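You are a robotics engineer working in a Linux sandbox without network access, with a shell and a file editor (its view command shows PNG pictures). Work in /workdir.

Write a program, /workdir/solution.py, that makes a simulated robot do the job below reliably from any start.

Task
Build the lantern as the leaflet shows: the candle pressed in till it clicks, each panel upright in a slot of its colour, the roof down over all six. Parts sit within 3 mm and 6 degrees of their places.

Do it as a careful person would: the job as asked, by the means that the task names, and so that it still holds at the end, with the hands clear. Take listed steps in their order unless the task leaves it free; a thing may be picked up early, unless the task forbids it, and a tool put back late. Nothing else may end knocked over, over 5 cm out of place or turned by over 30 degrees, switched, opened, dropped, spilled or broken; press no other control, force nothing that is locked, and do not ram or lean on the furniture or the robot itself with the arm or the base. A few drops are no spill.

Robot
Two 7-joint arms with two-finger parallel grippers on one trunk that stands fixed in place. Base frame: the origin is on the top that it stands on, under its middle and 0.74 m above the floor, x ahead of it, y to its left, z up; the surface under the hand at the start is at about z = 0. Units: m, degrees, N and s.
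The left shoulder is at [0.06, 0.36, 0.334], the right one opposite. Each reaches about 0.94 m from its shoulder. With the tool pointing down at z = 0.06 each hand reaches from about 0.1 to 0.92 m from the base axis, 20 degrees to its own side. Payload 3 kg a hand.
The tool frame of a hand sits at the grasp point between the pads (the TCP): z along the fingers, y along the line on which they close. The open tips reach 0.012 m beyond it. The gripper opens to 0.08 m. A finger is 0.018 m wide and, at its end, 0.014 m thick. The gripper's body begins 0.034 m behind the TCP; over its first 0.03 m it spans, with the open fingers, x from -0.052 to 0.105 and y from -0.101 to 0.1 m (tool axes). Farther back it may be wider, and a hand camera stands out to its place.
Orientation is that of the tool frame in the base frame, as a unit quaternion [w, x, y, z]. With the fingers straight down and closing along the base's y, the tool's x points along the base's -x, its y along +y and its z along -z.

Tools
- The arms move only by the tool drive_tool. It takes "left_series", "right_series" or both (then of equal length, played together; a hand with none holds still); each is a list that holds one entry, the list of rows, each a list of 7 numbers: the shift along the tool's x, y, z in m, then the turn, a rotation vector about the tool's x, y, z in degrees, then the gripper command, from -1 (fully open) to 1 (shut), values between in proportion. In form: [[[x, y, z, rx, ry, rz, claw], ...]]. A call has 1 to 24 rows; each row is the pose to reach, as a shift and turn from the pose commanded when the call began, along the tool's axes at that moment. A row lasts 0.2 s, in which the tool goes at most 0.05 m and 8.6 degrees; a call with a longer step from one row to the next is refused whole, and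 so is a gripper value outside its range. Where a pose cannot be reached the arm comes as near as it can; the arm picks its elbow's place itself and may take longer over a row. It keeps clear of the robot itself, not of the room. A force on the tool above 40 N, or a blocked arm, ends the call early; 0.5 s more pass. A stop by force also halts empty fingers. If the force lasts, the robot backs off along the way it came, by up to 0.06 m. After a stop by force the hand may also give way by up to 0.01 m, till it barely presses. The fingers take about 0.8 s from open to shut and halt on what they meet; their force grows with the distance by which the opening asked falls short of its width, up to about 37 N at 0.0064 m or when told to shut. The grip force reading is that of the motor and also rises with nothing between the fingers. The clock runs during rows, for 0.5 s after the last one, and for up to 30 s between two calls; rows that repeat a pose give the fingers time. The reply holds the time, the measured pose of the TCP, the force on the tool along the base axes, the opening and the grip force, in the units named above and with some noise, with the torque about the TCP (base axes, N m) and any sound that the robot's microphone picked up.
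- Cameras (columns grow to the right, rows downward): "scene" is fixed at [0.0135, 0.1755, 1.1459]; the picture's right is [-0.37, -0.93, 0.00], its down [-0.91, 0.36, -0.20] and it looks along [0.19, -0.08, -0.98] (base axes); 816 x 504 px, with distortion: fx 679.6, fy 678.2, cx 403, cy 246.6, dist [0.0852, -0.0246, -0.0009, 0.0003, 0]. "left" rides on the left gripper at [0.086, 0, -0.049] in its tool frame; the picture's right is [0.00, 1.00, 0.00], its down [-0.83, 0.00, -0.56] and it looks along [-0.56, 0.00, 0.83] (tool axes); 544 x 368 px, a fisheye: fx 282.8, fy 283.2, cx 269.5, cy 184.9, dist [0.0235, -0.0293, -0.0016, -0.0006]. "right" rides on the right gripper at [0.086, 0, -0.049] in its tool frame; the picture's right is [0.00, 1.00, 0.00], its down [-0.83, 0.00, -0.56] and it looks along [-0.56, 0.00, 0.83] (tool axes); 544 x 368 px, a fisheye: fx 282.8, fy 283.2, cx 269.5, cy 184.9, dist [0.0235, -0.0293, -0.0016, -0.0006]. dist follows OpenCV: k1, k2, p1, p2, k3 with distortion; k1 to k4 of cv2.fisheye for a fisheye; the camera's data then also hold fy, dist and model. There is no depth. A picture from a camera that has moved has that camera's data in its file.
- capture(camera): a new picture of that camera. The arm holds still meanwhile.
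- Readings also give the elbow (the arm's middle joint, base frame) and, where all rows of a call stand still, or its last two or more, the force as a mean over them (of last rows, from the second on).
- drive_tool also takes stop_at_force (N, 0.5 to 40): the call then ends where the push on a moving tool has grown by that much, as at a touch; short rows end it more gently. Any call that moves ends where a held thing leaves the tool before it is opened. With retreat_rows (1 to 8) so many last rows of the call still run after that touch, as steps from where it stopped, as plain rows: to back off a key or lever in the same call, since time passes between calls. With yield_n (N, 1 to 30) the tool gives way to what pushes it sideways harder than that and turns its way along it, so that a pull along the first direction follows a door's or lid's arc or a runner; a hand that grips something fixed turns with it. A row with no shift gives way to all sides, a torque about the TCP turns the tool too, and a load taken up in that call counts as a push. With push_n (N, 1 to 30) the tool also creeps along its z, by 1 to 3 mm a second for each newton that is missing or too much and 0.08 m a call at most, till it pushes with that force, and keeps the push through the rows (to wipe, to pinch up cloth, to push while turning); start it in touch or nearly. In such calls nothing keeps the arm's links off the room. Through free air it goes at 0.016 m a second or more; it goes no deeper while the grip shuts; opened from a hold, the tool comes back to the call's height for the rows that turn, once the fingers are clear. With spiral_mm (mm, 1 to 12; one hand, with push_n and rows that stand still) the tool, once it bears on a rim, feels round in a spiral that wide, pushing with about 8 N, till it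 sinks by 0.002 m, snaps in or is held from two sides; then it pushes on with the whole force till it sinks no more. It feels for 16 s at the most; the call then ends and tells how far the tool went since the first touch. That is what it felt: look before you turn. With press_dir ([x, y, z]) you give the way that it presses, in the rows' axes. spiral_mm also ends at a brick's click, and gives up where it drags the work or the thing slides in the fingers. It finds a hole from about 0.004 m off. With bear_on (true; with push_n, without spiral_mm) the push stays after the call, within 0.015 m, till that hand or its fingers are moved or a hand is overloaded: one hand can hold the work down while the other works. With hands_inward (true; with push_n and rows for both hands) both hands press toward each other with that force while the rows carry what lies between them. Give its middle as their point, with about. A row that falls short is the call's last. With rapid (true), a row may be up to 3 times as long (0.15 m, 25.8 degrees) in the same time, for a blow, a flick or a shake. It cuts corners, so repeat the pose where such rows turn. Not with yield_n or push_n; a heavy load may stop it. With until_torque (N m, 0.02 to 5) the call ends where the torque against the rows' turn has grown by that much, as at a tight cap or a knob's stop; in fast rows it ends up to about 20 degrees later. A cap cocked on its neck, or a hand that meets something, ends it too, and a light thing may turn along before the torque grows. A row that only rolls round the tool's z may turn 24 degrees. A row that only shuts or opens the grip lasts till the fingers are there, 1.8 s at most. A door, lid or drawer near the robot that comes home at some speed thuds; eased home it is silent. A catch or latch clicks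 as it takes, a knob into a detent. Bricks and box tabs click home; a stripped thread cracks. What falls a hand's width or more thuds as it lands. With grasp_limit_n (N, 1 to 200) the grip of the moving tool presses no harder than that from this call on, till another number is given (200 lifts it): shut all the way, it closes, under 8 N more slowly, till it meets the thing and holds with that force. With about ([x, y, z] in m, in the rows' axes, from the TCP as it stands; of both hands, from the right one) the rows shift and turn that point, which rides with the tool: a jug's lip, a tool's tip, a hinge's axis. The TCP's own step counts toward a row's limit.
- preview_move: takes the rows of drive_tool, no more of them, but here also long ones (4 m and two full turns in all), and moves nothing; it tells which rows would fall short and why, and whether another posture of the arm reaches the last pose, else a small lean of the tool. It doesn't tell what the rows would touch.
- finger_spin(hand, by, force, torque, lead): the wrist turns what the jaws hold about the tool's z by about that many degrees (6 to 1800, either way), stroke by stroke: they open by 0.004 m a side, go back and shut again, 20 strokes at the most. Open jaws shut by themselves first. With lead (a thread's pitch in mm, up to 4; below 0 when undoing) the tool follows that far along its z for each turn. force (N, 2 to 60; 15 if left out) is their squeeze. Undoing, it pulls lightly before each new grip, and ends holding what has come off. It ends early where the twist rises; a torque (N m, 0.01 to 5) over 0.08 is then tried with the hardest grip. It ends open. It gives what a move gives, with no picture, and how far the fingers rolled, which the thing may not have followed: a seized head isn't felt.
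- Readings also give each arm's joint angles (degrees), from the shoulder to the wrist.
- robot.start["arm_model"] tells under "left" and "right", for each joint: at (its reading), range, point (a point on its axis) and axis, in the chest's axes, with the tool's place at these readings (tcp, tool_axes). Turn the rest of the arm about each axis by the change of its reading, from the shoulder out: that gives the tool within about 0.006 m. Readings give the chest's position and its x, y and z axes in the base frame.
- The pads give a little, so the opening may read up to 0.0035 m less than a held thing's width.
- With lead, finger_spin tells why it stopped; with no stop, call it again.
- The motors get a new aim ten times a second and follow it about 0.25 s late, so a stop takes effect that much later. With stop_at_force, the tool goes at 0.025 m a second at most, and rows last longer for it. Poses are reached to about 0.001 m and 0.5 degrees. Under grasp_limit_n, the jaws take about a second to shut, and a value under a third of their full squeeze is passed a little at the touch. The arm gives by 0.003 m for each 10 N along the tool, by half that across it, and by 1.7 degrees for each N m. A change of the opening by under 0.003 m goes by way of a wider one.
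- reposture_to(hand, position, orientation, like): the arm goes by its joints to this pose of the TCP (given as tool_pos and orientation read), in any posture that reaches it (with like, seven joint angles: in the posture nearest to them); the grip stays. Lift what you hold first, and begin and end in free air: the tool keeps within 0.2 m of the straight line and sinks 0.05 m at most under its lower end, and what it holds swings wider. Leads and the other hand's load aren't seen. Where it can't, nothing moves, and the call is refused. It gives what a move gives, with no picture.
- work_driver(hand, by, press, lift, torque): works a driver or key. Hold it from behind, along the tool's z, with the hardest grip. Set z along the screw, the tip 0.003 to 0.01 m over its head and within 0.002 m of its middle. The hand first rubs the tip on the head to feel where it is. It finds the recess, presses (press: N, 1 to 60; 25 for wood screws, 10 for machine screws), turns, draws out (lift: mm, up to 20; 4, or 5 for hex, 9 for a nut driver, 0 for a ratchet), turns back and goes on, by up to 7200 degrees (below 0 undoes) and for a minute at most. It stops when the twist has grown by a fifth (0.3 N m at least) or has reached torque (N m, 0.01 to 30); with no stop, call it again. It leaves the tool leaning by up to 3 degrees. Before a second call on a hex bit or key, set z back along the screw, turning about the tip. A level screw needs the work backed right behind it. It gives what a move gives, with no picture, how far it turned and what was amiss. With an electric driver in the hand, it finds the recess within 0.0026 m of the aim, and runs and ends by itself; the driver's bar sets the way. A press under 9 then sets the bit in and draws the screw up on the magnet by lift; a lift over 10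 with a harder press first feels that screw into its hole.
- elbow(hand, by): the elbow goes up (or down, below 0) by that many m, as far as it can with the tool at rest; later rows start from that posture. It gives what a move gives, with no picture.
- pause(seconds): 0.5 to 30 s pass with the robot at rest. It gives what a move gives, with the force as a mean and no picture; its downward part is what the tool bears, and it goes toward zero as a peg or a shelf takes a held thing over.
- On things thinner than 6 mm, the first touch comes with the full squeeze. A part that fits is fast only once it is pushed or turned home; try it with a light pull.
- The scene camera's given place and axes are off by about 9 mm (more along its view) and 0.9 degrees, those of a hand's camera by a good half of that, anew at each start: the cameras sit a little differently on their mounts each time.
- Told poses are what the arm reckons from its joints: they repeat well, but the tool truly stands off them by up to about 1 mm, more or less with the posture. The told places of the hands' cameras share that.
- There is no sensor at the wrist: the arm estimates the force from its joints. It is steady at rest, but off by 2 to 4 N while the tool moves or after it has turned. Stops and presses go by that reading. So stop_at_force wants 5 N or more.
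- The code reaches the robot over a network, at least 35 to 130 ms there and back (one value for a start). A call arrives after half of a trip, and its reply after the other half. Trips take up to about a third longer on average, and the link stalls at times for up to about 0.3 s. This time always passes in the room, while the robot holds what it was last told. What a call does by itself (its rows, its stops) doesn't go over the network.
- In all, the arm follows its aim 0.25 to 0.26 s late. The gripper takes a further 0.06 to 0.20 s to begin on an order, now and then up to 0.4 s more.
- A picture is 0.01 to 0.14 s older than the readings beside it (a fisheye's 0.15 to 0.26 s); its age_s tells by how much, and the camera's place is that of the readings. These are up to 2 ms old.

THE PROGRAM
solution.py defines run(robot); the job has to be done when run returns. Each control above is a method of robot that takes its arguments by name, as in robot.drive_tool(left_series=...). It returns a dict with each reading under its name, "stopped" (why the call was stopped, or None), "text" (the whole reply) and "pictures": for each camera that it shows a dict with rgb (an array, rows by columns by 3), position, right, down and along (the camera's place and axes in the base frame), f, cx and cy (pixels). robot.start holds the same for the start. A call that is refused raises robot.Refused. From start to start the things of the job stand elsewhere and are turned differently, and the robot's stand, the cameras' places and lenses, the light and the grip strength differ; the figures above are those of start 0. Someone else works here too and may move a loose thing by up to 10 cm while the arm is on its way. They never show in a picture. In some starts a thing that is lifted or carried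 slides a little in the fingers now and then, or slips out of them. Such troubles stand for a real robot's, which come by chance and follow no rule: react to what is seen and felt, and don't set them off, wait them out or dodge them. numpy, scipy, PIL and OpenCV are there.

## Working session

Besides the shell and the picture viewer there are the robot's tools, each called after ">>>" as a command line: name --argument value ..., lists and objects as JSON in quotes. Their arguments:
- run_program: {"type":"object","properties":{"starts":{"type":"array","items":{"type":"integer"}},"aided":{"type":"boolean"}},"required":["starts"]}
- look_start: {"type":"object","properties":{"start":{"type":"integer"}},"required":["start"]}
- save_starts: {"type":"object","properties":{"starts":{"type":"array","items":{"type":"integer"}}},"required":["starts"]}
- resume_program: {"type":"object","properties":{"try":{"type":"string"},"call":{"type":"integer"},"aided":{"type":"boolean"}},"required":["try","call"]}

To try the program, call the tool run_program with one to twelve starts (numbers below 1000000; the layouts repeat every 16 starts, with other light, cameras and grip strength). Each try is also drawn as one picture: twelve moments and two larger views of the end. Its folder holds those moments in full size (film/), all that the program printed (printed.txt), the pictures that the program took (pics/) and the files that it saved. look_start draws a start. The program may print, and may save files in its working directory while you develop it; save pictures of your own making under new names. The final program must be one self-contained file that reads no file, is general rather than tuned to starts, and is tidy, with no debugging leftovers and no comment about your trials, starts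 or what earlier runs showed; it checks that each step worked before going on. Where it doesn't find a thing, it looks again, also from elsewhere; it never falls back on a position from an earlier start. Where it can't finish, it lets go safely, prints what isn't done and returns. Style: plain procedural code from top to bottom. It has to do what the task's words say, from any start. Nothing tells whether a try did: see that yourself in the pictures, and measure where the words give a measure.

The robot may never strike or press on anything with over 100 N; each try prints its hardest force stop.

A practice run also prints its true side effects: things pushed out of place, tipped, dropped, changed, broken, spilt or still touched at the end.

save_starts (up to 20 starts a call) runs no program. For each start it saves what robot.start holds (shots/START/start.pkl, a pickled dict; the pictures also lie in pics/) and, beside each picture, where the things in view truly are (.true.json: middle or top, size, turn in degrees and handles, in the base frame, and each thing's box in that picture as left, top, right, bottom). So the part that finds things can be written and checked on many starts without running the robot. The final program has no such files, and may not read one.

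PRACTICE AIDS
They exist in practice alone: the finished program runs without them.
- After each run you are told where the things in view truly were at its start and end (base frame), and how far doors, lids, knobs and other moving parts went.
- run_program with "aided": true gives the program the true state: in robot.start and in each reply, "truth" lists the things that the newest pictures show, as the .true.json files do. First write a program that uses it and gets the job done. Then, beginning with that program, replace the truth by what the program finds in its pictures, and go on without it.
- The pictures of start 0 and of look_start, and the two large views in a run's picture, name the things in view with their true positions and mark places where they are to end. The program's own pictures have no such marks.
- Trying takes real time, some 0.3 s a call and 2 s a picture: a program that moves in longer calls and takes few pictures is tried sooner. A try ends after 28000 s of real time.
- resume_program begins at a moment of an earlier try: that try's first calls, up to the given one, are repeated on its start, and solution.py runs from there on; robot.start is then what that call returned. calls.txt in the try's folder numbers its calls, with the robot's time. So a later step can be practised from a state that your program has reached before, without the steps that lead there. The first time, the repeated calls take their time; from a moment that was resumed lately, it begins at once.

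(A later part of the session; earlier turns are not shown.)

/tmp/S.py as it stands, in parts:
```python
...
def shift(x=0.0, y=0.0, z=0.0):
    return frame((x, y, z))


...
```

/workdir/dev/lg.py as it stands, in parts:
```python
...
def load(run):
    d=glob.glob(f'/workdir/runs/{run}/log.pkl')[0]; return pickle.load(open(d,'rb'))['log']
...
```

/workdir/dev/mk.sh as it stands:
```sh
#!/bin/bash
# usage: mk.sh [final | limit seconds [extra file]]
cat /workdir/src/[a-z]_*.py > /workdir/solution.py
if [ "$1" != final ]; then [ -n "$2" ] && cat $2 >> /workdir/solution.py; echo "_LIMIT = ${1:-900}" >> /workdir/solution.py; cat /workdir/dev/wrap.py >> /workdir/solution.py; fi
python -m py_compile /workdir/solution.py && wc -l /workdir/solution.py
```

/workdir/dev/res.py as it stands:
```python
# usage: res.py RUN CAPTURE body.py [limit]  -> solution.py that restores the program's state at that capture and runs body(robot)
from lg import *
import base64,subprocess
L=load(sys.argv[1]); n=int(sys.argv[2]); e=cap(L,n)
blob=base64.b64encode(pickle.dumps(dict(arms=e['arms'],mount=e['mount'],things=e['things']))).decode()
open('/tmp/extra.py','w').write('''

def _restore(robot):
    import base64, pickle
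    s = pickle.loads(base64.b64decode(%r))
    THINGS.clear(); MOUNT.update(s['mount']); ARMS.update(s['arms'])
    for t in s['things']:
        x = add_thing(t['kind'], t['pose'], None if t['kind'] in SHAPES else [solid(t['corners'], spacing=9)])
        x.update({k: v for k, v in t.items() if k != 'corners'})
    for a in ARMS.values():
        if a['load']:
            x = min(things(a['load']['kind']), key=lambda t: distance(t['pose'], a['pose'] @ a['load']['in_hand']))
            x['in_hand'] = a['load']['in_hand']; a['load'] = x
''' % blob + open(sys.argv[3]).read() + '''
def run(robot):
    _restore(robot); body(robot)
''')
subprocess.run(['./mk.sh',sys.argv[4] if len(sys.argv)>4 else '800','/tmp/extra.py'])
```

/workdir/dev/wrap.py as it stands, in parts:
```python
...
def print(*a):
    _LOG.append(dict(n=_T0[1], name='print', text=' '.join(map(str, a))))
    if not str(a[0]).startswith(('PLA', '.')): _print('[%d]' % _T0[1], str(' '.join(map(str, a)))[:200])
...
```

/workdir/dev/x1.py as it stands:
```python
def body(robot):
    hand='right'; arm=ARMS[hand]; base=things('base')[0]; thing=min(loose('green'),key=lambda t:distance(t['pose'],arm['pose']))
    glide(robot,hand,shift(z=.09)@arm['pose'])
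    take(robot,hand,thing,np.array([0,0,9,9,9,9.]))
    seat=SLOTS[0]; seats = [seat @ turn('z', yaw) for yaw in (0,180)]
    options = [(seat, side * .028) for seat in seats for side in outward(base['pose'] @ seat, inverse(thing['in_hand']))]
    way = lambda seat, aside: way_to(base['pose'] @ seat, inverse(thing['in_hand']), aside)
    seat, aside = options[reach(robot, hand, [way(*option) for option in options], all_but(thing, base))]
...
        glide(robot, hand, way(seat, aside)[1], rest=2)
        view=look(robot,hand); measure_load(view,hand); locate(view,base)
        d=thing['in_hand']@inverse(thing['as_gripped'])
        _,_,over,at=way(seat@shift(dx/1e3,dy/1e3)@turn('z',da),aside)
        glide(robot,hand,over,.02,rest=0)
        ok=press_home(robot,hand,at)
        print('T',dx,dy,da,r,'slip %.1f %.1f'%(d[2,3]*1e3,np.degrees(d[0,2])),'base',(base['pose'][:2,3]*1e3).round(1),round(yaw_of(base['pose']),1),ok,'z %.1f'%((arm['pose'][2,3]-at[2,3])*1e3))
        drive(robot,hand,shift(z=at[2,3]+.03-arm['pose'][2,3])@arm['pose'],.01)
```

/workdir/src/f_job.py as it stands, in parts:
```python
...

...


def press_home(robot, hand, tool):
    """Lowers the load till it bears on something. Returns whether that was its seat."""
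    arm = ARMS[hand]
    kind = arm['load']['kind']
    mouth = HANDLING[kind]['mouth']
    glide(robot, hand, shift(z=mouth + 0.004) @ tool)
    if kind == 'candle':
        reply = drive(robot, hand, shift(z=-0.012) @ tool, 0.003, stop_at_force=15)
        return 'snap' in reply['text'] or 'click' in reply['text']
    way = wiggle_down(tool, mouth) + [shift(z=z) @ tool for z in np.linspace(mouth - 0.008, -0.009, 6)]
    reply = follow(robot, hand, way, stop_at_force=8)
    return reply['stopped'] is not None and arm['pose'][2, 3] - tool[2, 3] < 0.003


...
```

>>> resume_program --try "007_start2" --call 184

```text
start 2: the program ran to its end; ended at 466 s after 138 calls; force stops 0; side effects: lantern green0 is still touched; picture: runs/014_start2/film.png
truly, at the start (base frame, m): lantern base middle [0.247, -0.003, 0.012], turned -104.0 degrees; pink panel middle [0.277, 0.166, 0.064], turned -93.0 degrees; orange panel middle [0.286, 0.338, 0.064], turned -93.0 degrees; green panel middle [0.388, 0.345, 0.064], turned -90.0 degrees; pink panel middle [0.388, 0.259, 0.064], turned -90.0 degrees; orange panel middle [0.389, 0.173, 0.064], turned -90.0 degrees; green panel middle [0.282, 0.252, 0.064], turned -93.0 degrees; lantern roof middle [0.179, -0.23, 0.034], turned -178.0 degrees; battery candle middle [0.395, 0.01, 0.02], turned -23.0 degrees; leaflet middle [0.555, 0.096, 0.133], turned -87.0 degrees; candle carton middle [0.64, 0.485, 0.035], turned -84.0 degrees; panel holder middle [0.388, 0.259, 0.012], turned -90.0 degrees; panel holder middle [0.282, 0.252, 0.012], turned -93.0 degrees
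truly, at the end (base frame, m): lantern base middle [0.244, -0.01, 0.012], turned -106.0 degrees; pink panel middle [0.295, -0.025, 0.064], turned -106.0 degrees; orange panel middle [0.282, 0.026, 0.064], turned -46.0 degrees; green panel middle [0.231, 0.046, 0.092], turned -166.0 degrees; pink panel middle [0.194, 0.005, 0.064], turned -106.0 degrees; orange panel middle [0.207, -0.047, 0.064], turned 135.0 degrees; green panel middle [0.258, -0.061, 0.064], turned -166.0 degrees; lantern roof middle [0.179, -0.23, 0.034], turned -178.0 degrees; battery candle middle [0.244, -0.01, 0.026], turned -40.0 degrees; panel holder middle [0.281, 0.252, 0.012], turned -93.0 degrees; panel holder middle [0.389, 0.259, 0.012], turned -89.0 degrees; salt cup middle [0.28, 0.95, 0.018], turned -90.0 degrees; leaflet middle [0.555, 0.096, 0.133], turned -87.0 degrees; chili cup middle [0.37, 0.935, 0.018], turned -90.0 degrees; turmeric cup middle [0.35, 1.025, 0.018], turned -90.0 degrees; cumin cup middle [0.435, 1.065, 0.018], turned -90.0 degrees
[17] T 0 0 0 slip -0.6 -0.2 base [247.3  -3.6] 75.6 True z 0.7
[23] T 1 0 0 slip -0.8 -0.2 base [247.6  -3.6] 75.4 True z 0.9
[29] T -1 0 0 slip -0.8 -0.2 base [248.1  -4.4] 75.3 True z 1.0
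[35] T 2 0 0 slip -0.6 -0.0 base [246.6  -5.6] 75.1 True z 0.9
[41] T -2 0 0 slip -0.6 0.2 base [248.2  -6. ] 74.7 True z 0.6
[47] T 0 1 0 slip -0.6 0.4 base [246.4  -7.1] 74.8 True z 0.8
[53] T 0 -1 0 slip -0.6 0.2 base [246.   -6.5] 74.6 True z 0.7
[59] T 0 2 0 slip -1.0 -0.1 base [246.3  -7.8] 74.4 True z 1.1
[65] T 0 -2 0 slip -0.6 0.1 base [245.5  -7.2] 74.2 False z 17.6
[71] T 0 0 2 slip -0.5 0.1 base [245.8  -7.3] 74.3 False z 15.6
[77] T 0 0 -2 slip -0.8 0.4 base [245.5  -7.4] 74.3 False z 16.3
[83] T 1.5 1.5 0 slip -1.0 0.4 base [245.8  -7.9] 73.9 False z 18.0
[89] T -1.5 -1.5 0 slip -0.9 0.3 base [245.8  -7.9] 73.9 True z 0.9
[95] T 1.5 -1.5 1 slip -0.7 0.2 base [244.6 -10.7] 74.0 False z 17.8
[101] T -1.5 1.5 1 slip -0.8 0.4 base [244.5 -10.9] 73.8 False z 17.1
[107] T 3 0 0 slip -1.1 1.2 base [244.5 -10.9] 74.0 False z 17.6
[113] T -3 0 0 slip -0.0 1.1 base [244.5 -11.1] 73.9 False z 16.6
[119] T 0 3 0 slip -1.1 1.5 base [244.6 -10.7] 74.0 False z 17.9
[125] T 0 -3 0 slip -1.2 1.6 base [244.4 -10.8] 73.9 False z 17.8
[131] T 4 0 0 slip -0.8 1.6 base [244.6 -10.6] 74.0 False z 17.5
[137] T 0 4 0 slip -1.1 1.5 base [244.6 -10.5] 74.0 False z 17.8
calls 138 wall 176 began 08:37:40 built 6
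```

```bash
cd /workdir; python - <<'E'
p='src/f_job.py'; s=open(p).read()
a=s.index('def wiggle_down'); b=s.index('def press_home')
s=s[:a]+'''def wiggle_down(tool, mouth, radius=0.0013):
    """The tool's way down into a seat's mouth, and on in small circles that work the part past the mouth's slopes."""
    depths = np.linspace(0, 0.005, 18)
    radii = radius * np.interp(depths, [0.0003, 0.0015, 0.0035, 0.005], [0, 1, 1, 0])
    return [shift(r * np.cos(k), r * np.sin(k), mouth - depth) @ tool for k, (r, depth) in enumerate(zip(radii, depths))]


'''+s[b:]
s=s.replace("wiggle_down(tool, mouth + 0.001, mouth - 0.005)","wiggle_down(tool, mouth)")
open(p,'w').write(s)
s=open('dev/x1.py').read()
a=s.index('    tests='); b=s.index('    for dx')
s=s[:a]+"    tests=[t+(r,) for t in [(1.5,0,0),(-1.5,0,0),(0,1.5,0),(0,-1.5,0),(0,0,2),(0,0,-2),(1.2,1.2,0),(-1.2,-1.2,0),(1,-1,1),(-1,1,1),(2.2,0,0),(-2.2,0,0)] for r in (0,.0013)]\n"+s[b:]
s=s.replace("for dx,dy,da in tests:","for dx,dy,da,r in tests:\n        wiggle_down.__defaults__=(r,)").replace("print('T',dx,dy,da,","print('T',dx,dy,da,r,")
open('dev/x1.py','w').write(s)
E
cd dev; python res.py 007_start2 184 x1.py
```

```text
1096 /workdir/solution.py
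```

>>> resume_program --try "007_start2" --call 184

```text
start 2: the program ran to its end; ended at 506 s after 156 calls; force stops 0; side effects: lantern green0 is still touched; picture: runs/015_start2/film.png
truly, at the start (base frame, m): lantern base middle [0.247, -0.003, 0.012], turned -104.0 degrees; pink panel middle [0.277, 0.166, 0.064], turned -93.0 degrees; orange panel middle [0.286, 0.338, 0.064], turned -93.0 degrees; green panel middle [0.388, 0.345, 0.064], turned -90.0 degrees; pink panel middle [0.388, 0.259, 0.064], turned -90.0 degrees; orange panel middle [0.389, 0.173, 0.064], turned -90.0 degrees; green panel middle [0.282, 0.252, 0.064], turned -93.0 degrees; lantern roof middle [0.179, -0.23, 0.034], turned -178.0 degrees; battery candle middle [0.395, 0.01, 0.02], turned -23.0 degrees; leaflet middle [0.555, 0.096, 0.133], turned -87.0 degrees; candle carton middle [0.64, 0.485, 0.035], turned -84.0 degrees; panel holder middle [0.388, 0.259, 0.012], turned -90.0 degrees; panel holder middle [0.282, 0.252, 0.012], turned -93.0 degrees
truly, at the end (base frame, m): lantern base middle [0.247, -0.007, 0.012], turned -106.0 degrees; pink panel middle [0.297, -0.022, 0.064], turned -106.0 degrees; orange panel middle [0.284, 0.029, 0.064], turned -46.0 degrees; green panel middle [0.231, 0.042, 0.093], turned -166.0 degrees; pink panel middle [0.196, 0.007, 0.064], turned -106.0 degrees; orange panel middle [0.209, -0.044, 0.064], turned 135.0 degrees; green panel middle [0.26, -0.058, 0.064], turned -166.0 degrees; lantern roof middle [0.179, -0.23, 0.034], turned -178.0 degrees; battery candle middle [0.247, -0.007, 0.026], turned -40.0 degrees; panel holder middle [0.281, 0.252, 0.012], turned -93.0 degrees; panel holder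 middle [0.389, 0.259, 0.012], turned -89.0 degrees; salt cup middle [0.28, 0.95, 0.018], turned -90.0 degrees; leaflet middle [0.555, 0.096, 0.133], turned -87.0 degrees; chili cup middle [0.37, 0.935, 0.018], turned -90.0 degrees; cardamom cup middle [0.26, 1.045, 0.018], turned -90.0 degrees; turmeric cup middle [0.35, 1.025, 0.018], turned -90.0 degrees
[17] T 1.5 0 0 0 slip -0.5 0.2 base [247.5  -3.7] 75.6 True z 0.6
[23] T 1.5 0 0 0.0013 slip -0.6 0.2 base [247.9  -4.2] 75.4 True z 0.6
[29] T -1.5 0 0 0 slip -0.2 0.3 base [248.4  -4.3] 74.7 True z 0.3
[35] T -1.5 0 0 0.0013 slip -0.1 0.3 base [247.1  -5.1] 74.8 True z 0.5
[41] T 0 1.5 0 0 slip -0.7 0.2 base [246.3  -6. ] 74.7 True z 0.9
[47] T 0 1.5 0 0.0013 slip -0.3 0.3 base [246.1  -5.7] 74.2 True z 0.5
[53] T 0 -1.5 0 0 slip 0.0 0.6 base [246.2  -5.2] 74.0 True z 0.3
[59] T 0 -1.5 0 0.0013 slip -0.4 0.4 base [246.4  -6.9] 73.6 False z 17.5
[65] T 0 0 2 0 slip -0.3 0.2 base [246.3  -6.5] 73.7 False z 15.7
[71] T 0 0 2 0.0013 slip -0.0 0.5 base [246.7  -6.8] 73.8 False z 17.0
[77] T 0 0 -2 0 slip -0.4 0.6 base [246.6  -7. ] 73.7 False z 16.2
[83] T 0 0 -2 0.0013 slip 0.2 0.4 base [246.4  -6.9] 73.7 False z 16.9
[89] T 1.2 1.2 0 0 slip 0.1 0.7 base [246.5  -6.7] 73.7 True z -0.1
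[95] T 1.2 1.2 0 0.0013 slip -0.5 0.6 base [246.6  -6.5] 73.5 True z 0.3
[101] T -1.2 -1.2 0 0 slip -0.2 0.9 base [247.   -6.8] 72.9 False z 17.3
[107] T -1.2 -1.2 0 0.0013 slip -0.6 1.0 base [247.2  -6.4] 72.9 True z 0.7
[113] T 1 -1 1 0 slip -0.7 0.9 base [246.6  -7.4] 73.1 True z 0.6
[119] T 1 -1 1 0.0013 slip -0.2 1.1 base [247.1  -8.5] 73.4 False z 17.1
[125] T -1 1 1 0 slip -0.8 1.3 base [247.1  -8.2] 73.5 True z 0.8
[131] T -1 1 1 0.0013 slip -0.5 1.4 base [246.5  -8.2] 74.2 True z 0.4
[137] T 2.2 0 0 0 slip -0.5 1.3 base [246.   -8.3] 74.5 True z 0.5
[143] T 2.2 0 0 0.0013 slip -0.4 1.5 base [246.7  -8.2] 74.0 False z 17.0
[149] T -2.2 0 0 0 slip 0.2 1.2 base [246.8  -8.1] 73.9 False z 16.7
[155] T -2.2 0 0 0.0013 slip -0.6 1.5 base [246.9  -8. ] 73.9 False z 17.1
calls 156 wall 208 began 08:46:06 built 6
```

>>> run_program --starts '[1,4,5,6,7,10]' --aided true

```text
start 1: the program ran to its end; ended at 441 s after 291 calls; force stops 1, the hardest at 40 N; side effects: none; picture: runs/016_start1/film.png
truly, at the start (base frame, m): lantern base middle [0.27, -0.077, 0.012], turned 100.0 degrees; pink panel middle [0.14, 0.003, 0.064], turned -90.0 degrees; orange panel middle [0.138, 0.175, 0.064], turned -90.0 degrees; green panel middle [0.291, 0.244, 0.064], turned -85.0 degrees; pink panel middle [0.299, 0.158, 0.064], turned -85.0 degrees; orange panel middle [0.306, 0.073, 0.064], turned -85.0 degrees; green panel middle [0.139, 0.089, 0.064], turned -90.0 degrees; lantern roof middle [0.231, -0.32, 0.034], turned -148.0 degrees; battery candle middle [0.298, -0.474, 0.02], turned -98.0 degrees; leaflet middle [0.558, -0.16, 0.133], turned -91.0 degrees; candle carton middle [0.59, 0.335, 0.035], turned -84.0 degrees; panel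 holder middle [0.299, 0.158, 0.012], turned -85.0 degrees; lantern kit carton middle [0.58, -0.595, 0.075], turned -94.0 degrees
truly, at the end (base frame, m): lantern base middle [0.27, -0.078, 0.012], turned 100.0 degrees; pink panel middle [0.218, -0.086, 0.064], turned -80.0 degrees; orange panel middle [0.288, -0.029, 0.064], turned 160.0 degrees; green panel middle [0.237, -0.037, 0.064], turned -141.0 degrees; pink panel middle [0.322, -0.069, 0.064], turned -81.0 degrees; orange panel middle [0.251, -0.127, 0.064], turned -20.0 degrees; green panel middle [0.303, -0.119, 0.064], turned -140.0 degrees; lantern roof middle [0.269, -0.078, 0.147], turned -141.0 degrees; battery candle middle [0.27, -0.078, 0.026], turned -43.0 degrees; leaflet middle [0.558, -0.16, 0.133], turned -91.0 degrees
[8] the left arm was stopped on its way (stopped (left hand): the arm was blocked; the commanded pose is now the measured one)
[10] the left arm was stopped on its way (stopped (left hand): the force on the tool passed its limit at 40 N (the readings are from after the stop); the commanded pose is now the measured one)
[12] the left arm was stopped on its way (stopped (left hand): the arm was blocked (hand on something outside); the commanded pose is now the measured one)
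[25] the right arm was stopped on its way (stopped (right hand): the arm was blocked; the commanded pose is now the measured one)
[27] the right arm was stopped on its way (stopped (right hand): the arm was blocked (hand on something outside); the commanded pose is now the measured one)
[29] the right arm was stopped on its way (stopped (right hand): the arm was blocked (hand on something outside); the commanded pose is now the measured one)
[131] the green panel is not where it was
calls 291 wall 298 began 09:16:52 built 8

start 4: the program ran to its end; ended at 408 s after 264 calls; force stops 0; side effects: none; picture: runs/016_start4/film.png
truly, at the start (base frame, m): lantern base middle [0.186, 0.055, 0.012], turned -81.0 degrees; pink panel middle [0.232, 0.22, 0.064], turned -114.0 degrees; orange panel middle [0.303, 0.377, 0.064], turned -114.0 degrees; green panel middle [0.399, 0.311, 0.064], turned -79.0 degrees; pink panel middle [0.416, 0.227, 0.064], turned -79.0 degrees; orange panel middle [0.432, 0.143, 0.064], turned -79.0 degrees; green panel middle [0.267, 0.298, 0.064], turned -114.0 degrees; lantern roof middle [0.312, -0.322, 0.034], turned -147.0 degrees; battery candle middle [0.417, -0.058, 0.02], turned -47.0 degrees; leaflet middle [0.59, -0.001, 0.133], turned -89.0 degrees; candle carton middle [0.64, 0.485, 0.035], turned -84.0 degrees; panel holder middle [0.416, 0.227, 0.012], turned -79.0 degrees; panel holder middle [0.267, 0.298, 0.012], turned -114.0 degrees
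truly, at the end (base frame, m): lantern base middle [0.186, 0.056, 0.012], turned -81.0 degrees; pink panel middle [0.238, 0.063, 0.064], turned -82.0 degrees; orange panel middle [0.205, 0.105, 0.064], turned 158.0 degrees; green panel middle [0.219, 0.014, 0.064], turned -141.0 degrees; pink panel middle [0.416, 0.227, 0.064], turned -78.0 degrees; orange panel middle [0.168, 0.007, 0.064], turned -21.0 degrees; green panel middle [0.154, 0.097, 0.064], turned 39.0 degrees; lantern roof middle [0.312, -0.322, 0.034], turned -147.0 degrees; battery candle middle [0.186, 0.056, 0.026], turned -35.0 degrees; panel holder middle [0.267, 0.298, 0.012], turned -114.0 degrees; salt cup middle [0.28, 0.95, 0.018], turned -90.0 degrees; chili cup middle [0.37, 0.935, 0.018], turned -90.0 degrees
[45] the candle is not where it was
[70] the candle is not where it was
[97] the candle is not where it was
[235] neither hand can take the pink panel to its place
[262] skip roof
calls 264 wall 286 began 09:17:07 built 6

start 5: the program ran to its end; ended at 478 s after 309 calls; force stops 1, the hardest at 40 N; side effects: none; picture: runs/016_start5/film.png
truly, at the start (base frame, m): lantern base middle [0.295, -0.192, 0.012], turned -87.0 degrees; pink panel middle [0.109, 0.057, 0.064], turned -111.0 degrees; orange panel middle [0.171, 0.217, 0.064], turned -111.0 degrees; green panel middle [0.39, 0.179, 0.064], turned -105.0 degrees; pink panel middle [0.368, 0.095, 0.064], turned -105.0 degrees; orange panel middle [0.347, 0.012, 0.064], turned -105.0 degrees; green panel middle [0.14, 0.137, 0.064], turned -111.0 degrees; lantern roof middle [0.29, -0.43, 0.034], turned -180.0 degrees; battery candle middle [0.083, -0.162, 0.02], turned 39.0 degrees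; candle carton middle [0.59, 0.335, 0.035], turned -84.0 degrees; leaflet middle [0.556, -0.207, 0.133], turned -87.0 degrees; panel holder middle [0.368, 0.095, 0.012], turned -105.0 degrees; lantern kit carton middle [0.58, -0.595, 0.075], turned -94.0 degrees
truly, at the end (base frame, m): lantern base middle [0.294, -0.191, 0.012], turned -87.0 degrees; pink panel middle [0.242, -0.193, 0.064], turned -86.0 degrees; orange panel middle [0.317, -0.144, 0.064], turned -27.0 degrees; green panel middle [0.323, -0.234, 0.064], turned -147.0 degrees; pink panel middle [0.346, -0.187, 0.064], turned -87.0 degrees; orange panel middle [0.27, -0.237, 0.064], turned 153.0 degrees; green panel middle [0.265, -0.147, 0.064], turned -147.0 degrees; lantern roof middle [0.295, -0.191, 0.147], turned -147.0 degrees; battery candle middle [0.294, -0.191, 0.026], turned 13.0 degrees; leaflet middle [0.556, -0.207, 0.133], turned -87.0 degrees
[8] the left arm was stopped on its way (stopped (left hand): the arm was blocked (hand on something outside); the commanded pose is now the measured one)
[10] the left arm was stopped on its way (stopped (left hand): the arm was blocked (hand on something outside); the commanded pose is now the measured one)
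[12] the left arm was stopped on its way (stopped (left hand): the arm was blocked (hand on something outside); the commanded pose is now the measured one)
[23] the right arm was stopped on its way (stopped (right hand): the arm was blocked (hand on something outside); the commanded pose is now the measured one)
[24] the right arm was stopped on its way (stopped (right hand): the force on the tool passed its limit at 40 N (the readings are from after the stop); the commanded pose is now the measured one)
[26] the right arm was stopped on its way (stopped (right hand): the arm was blocked (hand on something outside); the commanded pose is now the measured one)
[50] the left hand did not get through (out of reach)
[55] the right arm refused to move: it found no way there; nothing moved
[81] the left hand did not get through (out of reach)
[86] the right arm refused to move: it found no way there; nothing moved
calls 309 wall 320 began 09:16:52 built 8

start 6: the program ran to its end; ended at 387 s after 264 calls; force stops 0; side effects: none; picture: runs/016_start6/film.png
truly, at the start (base frame, m): lantern base middle [0.335, -0.149, 0.012], turned -130.0 degrees; pink panel middle [0.294, 0.039, 0.064], turned -65.0 degrees; orange panel middle [0.22, 0.195, 0.064], turned -65.0 degrees; green panel middle [0.384, 0.197, 0.064], turned -90.0 degrees; pink panel middle [0.383, 0.111, 0.064], turned -90.0 degrees; orange panel middle [0.383, 0.025, 0.064], turned -90.0 degrees; green panel middle [0.257, 0.117, 0.064], turned -65.0 degrees; lantern roof middle [0.404, -0.539, 0.034], turned 47.0 degrees; battery candle middle [0.163, -0.175, 0.02], turned -88.0 degrees; leaflet middle [0.598, -0.039, 0.133], turned -93.0 degrees; panel holder middle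 [0.383, 0.111, 0.012], turned -90.0 degrees; candle carton middle [0.64, 0.335, 0.035], turned -84.0 degrees; panel holder middle [0.257, 0.117, 0.012], turned -65.0 degrees; lantern kit carton middle [0.63, -0.595, 0.075], turned -94.0 degrees
truly, at the end (base frame, m): lantern base middle [0.335, -0.149, 0.012], turned -130.0 degrees; pink panel middle [0.375, -0.182, 0.064], turned -130.0 degrees; orange panel middle [0.384, -0.131, 0.064], turned -70.0 degrees; green panel middle [0.327, -0.2, 0.064], turned 170.0 degrees; pink panel middle [0.295, -0.114, 0.064], turned -130.0 degrees; orange panel middle [0.285, -0.167, 0.064], turned -70.0 degrees; green panel middle [0.345, -0.097, 0.064], turned -10.0 degrees; lantern roof middle [0.333, -0.148, 0.147], turned 110.0 degrees; battery candle middle [0.335, -0.149, 0.026], turned -64.0 degrees; panel holder middle [0.255, 0.116, 0.012], turned -65.0 degrees; panel holder middle [0.38, 0.111, 0.012], turned -90.0 degrees; leaflet middle [0.598, -0.039, 0.133], turned -93.0 degrees
[42] the left hand did not get through (out of reach)
calls 264 wall 268 began 09:17:08 built 8

start 7: the program ran to its end; ended at 300 s after 165 calls; force stops 0; side effects: none; picture: runs/016_start7/film.png
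truly, at the start (base frame, m): lantern base middle [0.267, -0.176, 0.012], turned 46.0 degrees; pink panel middle [0.171, 0.023, 0.064], turned -104.0 degrees; orange panel middle [0.213, 0.19, 0.064], turned -104.0 degrees; green panel middle [0.368, 0.214, 0.064], turned -89.0 degrees; pink panel middle [0.369, 0.128, 0.064], turned -89.0 degrees; orange panel middle [0.37, 0.042, 0.064], turned -89.0 degrees; green panel middle [0.192, 0.107, 0.064], turned -104.0 degrees; lantern roof middle [0.416, -0.585, 0.034], turned 84.0 degrees; battery candle middle [0.244, -0.388, 0.02], turned -137.0 degrees; candle carton middle [0.64, 0.285, 0.035], turned -84.0 degrees; leaflet middle [0.594, -0.156, 0.133], turned -91.0 degrees; panel holder middle [0.369, 0.128, 0.012], turned -89.0 degrees; lantern kit carton middle [0.63, -0.645, 0.075], turned -94.0 degrees
truly, at the end (base frame, m): lantern base middle [0.267, -0.176, 0.012], turned 46.0 degrees; pink panel middle [0.171, 0.023, 0.064], turned -104.0 degrees; green panel middle [0.368, 0.214, 0.064], turned -89.0 degrees; pink panel middle [0.369, 0.128, 0.064], turned -89.0 degrees; orange panel middle [0.37, 0.042, 0.064], turned -89.0 degrees; green panel middle [0.192, 0.107, 0.064], turned -104.0 degrees; lantern roof middle [0.416, -0.585, 0.034], turned 84.0 degrees; battery candle middle [0.244, -0.388, 0.02], turned -137.0 degrees
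[45] the candle is not where it was
[74] the candle is not where it was
[104] the candle is not where it was
[133] the candle is not where it was
[163] the candle is not where it was
calls 165 wall 186 began 09:16:52 built 0

start 10: the program ran to its end; ended at 320 s after 176 calls; force stops 0; side effects: none; picture: runs/016_start10/film.png
truly, at the start (base frame, m): lantern base middle [0.274, -0.122, 0.012], turned -128.0 degrees; pink panel middle [0.296, 0.201, 0.064], turned -73.0 degrees; orange panel middle [0.247, 0.366, 0.064], turned -73.0 degrees; green panel middle [0.383, 0.346, 0.064], turned -90.0 degrees; pink panel middle [0.383, 0.26, 0.064], turned -90.0 degrees; orange panel middle [0.383, 0.174, 0.064], turned -90.0 degrees; green panel middle [0.272, 0.284, 0.064], turned -73.0 degrees; lantern roof middle [0.221, -0.428, 0.034], turned 57.0 degrees; battery candle middle [0.416, -0.458, 0.02], turned -111.0 degrees; leaflet middle [0.546, 0.005, 0.133], turned -90.0 degrees; candle carton middle [0.64, 0.435, 0.035], turned -84.0 degrees; panel holder middle [0.383, 0.26, 0.012], turned -90.0 degrees; lantern kit carton middle [0.63, -0.495, 0.075], turned -94.0 degrees; panel holder middle [0.272, 0.284, 0.012], turned -73.0 degrees
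truly, at the end (base frame, m): lantern base middle [0.274, -0.122, 0.012], turned -128.0 degrees; pink panel middle [0.296, 0.201, 0.064], turned -73.0 degrees; orange panel middle [0.247, 0.366, 0.064], turned -73.0 degrees; green panel middle [0.383, 0.346, 0.064], turned -90.0 degrees; pink panel middle [0.383, 0.26, 0.064], turned -90.0 degrees; orange panel middle [0.383, 0.174, 0.064], turned -90.0 degrees; green panel middle [0.272, 0.284, 0.064], turned -73.0 degrees; lantern roof middle [0.221, -0.428, 0.034], turned 57.0 degrees; battery candle middle [0.416, -0.458, 0.02], turned -111.0 degrees; panel holder middle [0.272, 0.284, 0.012], turned -73.0 degrees; salt cup middle [0.28, 0.9, 0.018], turned -90.0 degrees; panel holder middle [0.383, 0.26, 0.012], turned -90.0 degrees; chili cup middle [0.37, 0.885, 0.018], turned -90.0 degrees; turmeric cup middle [0.35, 0.975, 0.018], turned -90.0 degrees
[38] neither hand can take the candle to its place
[50] the right hand did not get through (out of reach)
[73] neither hand can take the candle to its place
[80] the right hand did not get through (out of reach)
[105] neither hand can take the candle to its place
[112] the right hand did not get through (out of reach)
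[135] neither hand can take the candle to its place
[142] the right hand did not get through (out of reach)
[167] neither hand can take the candle to its place
[174] the right hand did not get through (out of reach)
calls 176 wall 201 began 09:16:52 built 0
```

```bash
cd /workdir/dev; pkill -f mem.sh; head -8 /tmp/mem.log; python lg.py 016_start1 0 32 | cut -c1-130; python - <<'E'
from lg import *
for run in ('016_start1','016_start5'):
  for e in load(run):
    if e['name']=='reposture_to' and e['n']<30 and 'reply' in e and e['reply']['stopped']:
        h=e['args']['hand']; r=e['reply']; print(run,e['n'],h,np.round(e['args']['position'],3),np.round(e['args']['like']),'got',r[h+'_tool_pos'],np.round(r[h+'_joint angles']),r[h+'_elbow'])
E
```

```text
09:16:14 235 0 0.00
09:16:35 236 0 0.00
09:16:55 540 12 0.07
09:17:15 1223 18 0.28
09:17:35 2094 18 0.41
09:17:55 1484 18 0.86
09:18:15 1532 18 1.49
09:18:35 1482 18 1.54
1 drive r [0.4188, -0.2442, 0.3496] F [-0.8, -1.6, 0.0] op 0.0801 t 1.4  
2 repos r [0.4271, -0.5322, 0.3741] F [-2.3, -1.9, 0.7] op 0.0801 t 4.3  
3 repos r [0.2105, -0.7688, 0.3195] F [0.8, -3.2, 1.5] op 0.0801 t 6.2  
4 repos r [0.2113, -0.7694, 0.27] F [-0.4, -2.4, 1.4] op 0.0801 t 8.0  
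5 repos l [0.4701, 0.4204, 0.3602] F [1.9, -2.0, 0.0] op 0.0801 t 10.0  
6 capture left
7 repos l [0.4256, 0.1831, 0.409] F [-1.2, -0.3, 1.2] op 0.0801 t 12.5  
8 repos l [0.4717, 0.1105, 0.3672] F [0.6, -0.9, 2.5] op 0.0801 t 14.8 stopped (left hand): the arm was blocked; the commanded pos
8    >> the left arm was stopped on its way (stopped (left hand): the arm was blocked; the commanded pose is now the measured one)
9 repos l [0.3998, 0.1038, 0.4746] F [1.4, -0.2, 1.6] op 0.0801 t 17.0  stops so far: 1
10 repos l [0.482, 0.0988, 0.3693] F [-1.2, -0.1, 3.2] op 0.0801 t 18.5 stopped (left hand): the force on the tool passed its limi
10    >> the left arm was stopped on its way (stopped (left hand): the force on the tool passed its limit at 40 N (the readings ar
11 repos l [0.4064, 0.1002, 0.4633] F [-0.5, -1.8, 2.6] op 0.0801 t 20.3  the left wrist leant on something, up to 16 N | stops so
12 repos l [0.4799, 0.0992, 0.3743] F [-0.8, -1.0, 2.9] op 0.0801 t 22.3 stopped (left hand): the arm was blocked (hand on somethi
12    >> the left arm was stopped on its way (stopped (left hand): the arm was blocked (hand on something outside); the commanded 
13 repos l [0.4057, 0.0998, 0.4799] F [1.7, -1.6, 1.0] op 0.0801 t 23.8  the left wrist leant on something, up to 24 N | hardest p
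14 repos l [0.491, 0.0999, 0.3599] F [-1.9, -1.6, 2.6] op 0.0801 t 25.1  hardest press of base, trunk or arm so far: 57 N | stops 
15 capture left
16 repos l [0.3709, 0.0612, 0.3836] F [1.1, -0.7, 0.4] op 0.0801 t 26.9  hardest press of base, trunk or arm so far: 57 N | stops 
17 repos l [0.2501, 0.0697, 0.3595] F [0.9, -0.6, 1.1] op 0.0801 t 28.6  hardest press of base, trunk or arm so far: 57 N | stops 
18 capture left
19 repos l [0.4512, 0.4067, 0.397] F [-1.5, -1.4, -0.6] op 0.0801 t 30.8  hardest press of base, trunk or arm so far: 57 N | stops
20 repos l [0.2099, 0.77, 0.2698] F [1.2, 0.4, 0.6] op 0.0801 t 33.0  hardest press of base, trunk or arm so far: 57 N | stops so 
21 repos r [0.3826, -0.6419, 0.4027] F [1.2, -1.4, -0.6] op 0.0801 t 35.0  hardest press of base, trunk or arm so far: 57 N | stop
22 repos r [0.4696, -0.4193, 0.3594] F [-0.5, -3.1, 0.7] op 0.0801 t 37.0  hardest press of base, trunk or arm so far: 57 N | stop
23 capture right
24 repos r [0.425, -0.1821, 0.4091] F [0.2, -2.8, -0.7] op 0.0801 t 38.8  hardest press of base, trunk or arm so far: 57 N | stops
25 repos r [0.4696, -0.11, 0.3687] F [2.2, -1.1, 2.4] op 0.0801 t 41.1 stopped (right hand): the arm was blocked; the commanded po
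25    >> the right arm was stopped on its way (stopped (right hand): the arm was blocked; the commanded pose is now the measured o
26 repos r [0.3987, -0.1033, 0.4755] F [3.1, -0.7, 0.9] op 0.0801 t 42.6  hardest press of base, trunk or arm so far: 57 N | stops
27 repos r [0.4803, -0.1002, 0.3724] F [-0.4, 0.6, 0.1] op 0.0801 t 44.1 stopped (right hand): the arm was blocked (hand on someth
27    >> the right arm was stopped on its way (stopped (right hand): the arm was blocked (hand on something outside); the commande
28 repos r [0.4052, -0.1008, 0.4662] F [0.4, -1.4, 0.8] op 0.0801 t 45.9  the right wrist leant on something, up to 6 N | hardest 
29 repos r [0.4643, -0.0999, 0.3764] F [0.8, -1.6, 1.3] op 0.0801 t 48.4 stopped (right hand): the arm was blocked (hand on someth
29    >> the right arm was stopped on its way (stopped (right hand): the arm was blocked (hand on something outside); the commande
30 repos r [0.4898, -0.1001, 0.3599] F [0.6, -1.5, 2.7] op 0.0801 t 49.9  hardest press of base, trunk or arm so far: 57 N | stops
31 capture right
32 repos r [0.25, -0.0699, 0.3606] F [1.6, -0.9, 1.0] op 0.0801 t 52.6  hardest press of base, trunk or arm so far: 57 N | stops s
016_start1 8 left [0.49 0.1  0.36] [ 24.  18.  -1.  91.  18. 113.  24.] got [0.4717, 0.1105, 0.3672] [ 23.  14.   1.  96.  17. 112.  24.] [0.2029, 0.2991, 0.6209]
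016_start1 10 left [0.49 0.1  0.36] [ -7.  21.  36.  92.  10. 110.  32.] got [0.482, 0.0988, 0.3693] [ -4.  20.  33.  92.  12. 112.  31.] [0.234, 0.328, 0.6092]
016_start1 12 left [0.49 0.1  0.36] [ 49.  20. -31.  90.  24. 115.  18.] got [0.4799, 0.0992, 0.3743] [ 45.  18. -25.  91.  24. 117.  19.] [0.2049, 0.2661, 0.611]
016_start1 25 right [ 0.49 -0.1   0.36] [ 24.  18.  -1.  91.  18. 113.  24.] got [0.4696, -0.11, 0.3687] [ 24.  13.  -1.  96.  18. 112.  24.] [0.2, -0.2991, 0.623]
016_start1 27 right [ 0.49 -0.1   0.36] [ -7.  21.  36.  92.  10. 110.  32.] got [0.4803, -0.1002, 0.3724] [ -4.  19.  33.  92.  12. 112.  32.] [0.231, -0.3282, 0.6112]
016_start1 29 right [ 0.49 -0.1   0.36] [ 49.  21. -31.  90.  24. 115.  18.] got [0.4643, -0.0999, 0.3764] [ 44.  15. -23.  94.  23. 116.  21.] [0.1939, -0.2762, 0.6201]
016_start5 8 left [0.49 0.1  0.36] [ 24.  18.  -1.  91.  18. 113.  24.] got [0.4708, 0.1103, 0.3685] [ 22.  14.   1.  96.  17. 112.  24.] [0.2028, 0.2998, 0.6219]
016_start5 10 left [0.49 0.1  0.36] [ -7.  21.  36.  92.  10. 110.  32.] got [0.4698, 0.1015, 0.3699] [ -5.  17.  33.  95.  12. 111.  31.] [0.2209, 0.329, 0.6159]
016_start5 12 left [0.49 0.1  0.36] [ 49.  21. -31.  90.  24. 115.  18.] got [0.4674, 0.1019, 0.3729] [ 44.  15. -24.  94.  23. 115.  20.] [0.195, 0.2741, 0.6192]
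016_start5 23 right [ 0.49 -0.1   0.36] [ 24.  18.  -1.  91.  18. 113.  24.] got [0.4817, -0.113, 0.3702] [ 24.  15.  -1.  93.  17. 113.  23.] [0.21, -0.2963, 0.617]
016_start5 24 right [0.521 0.003 0.364] [ 44.  18. -15.  89.  22.  93.  19.] got [0.4865, -0.1013, 0.3675] [ 24.  16.  -0.  92.  18. 111.  23.] [0.211, -0.294, 0.616]
016_start5 26 right [ 0.49 -0.1   0.36] [ -7.  21.  36.  92.  10. 110.  32.] got [0.4686, -0.0994, 0.3731] [ -4.  17.  33.  95.  13. 112.  31.] [0.2201, -0.327, 0.6169]
```

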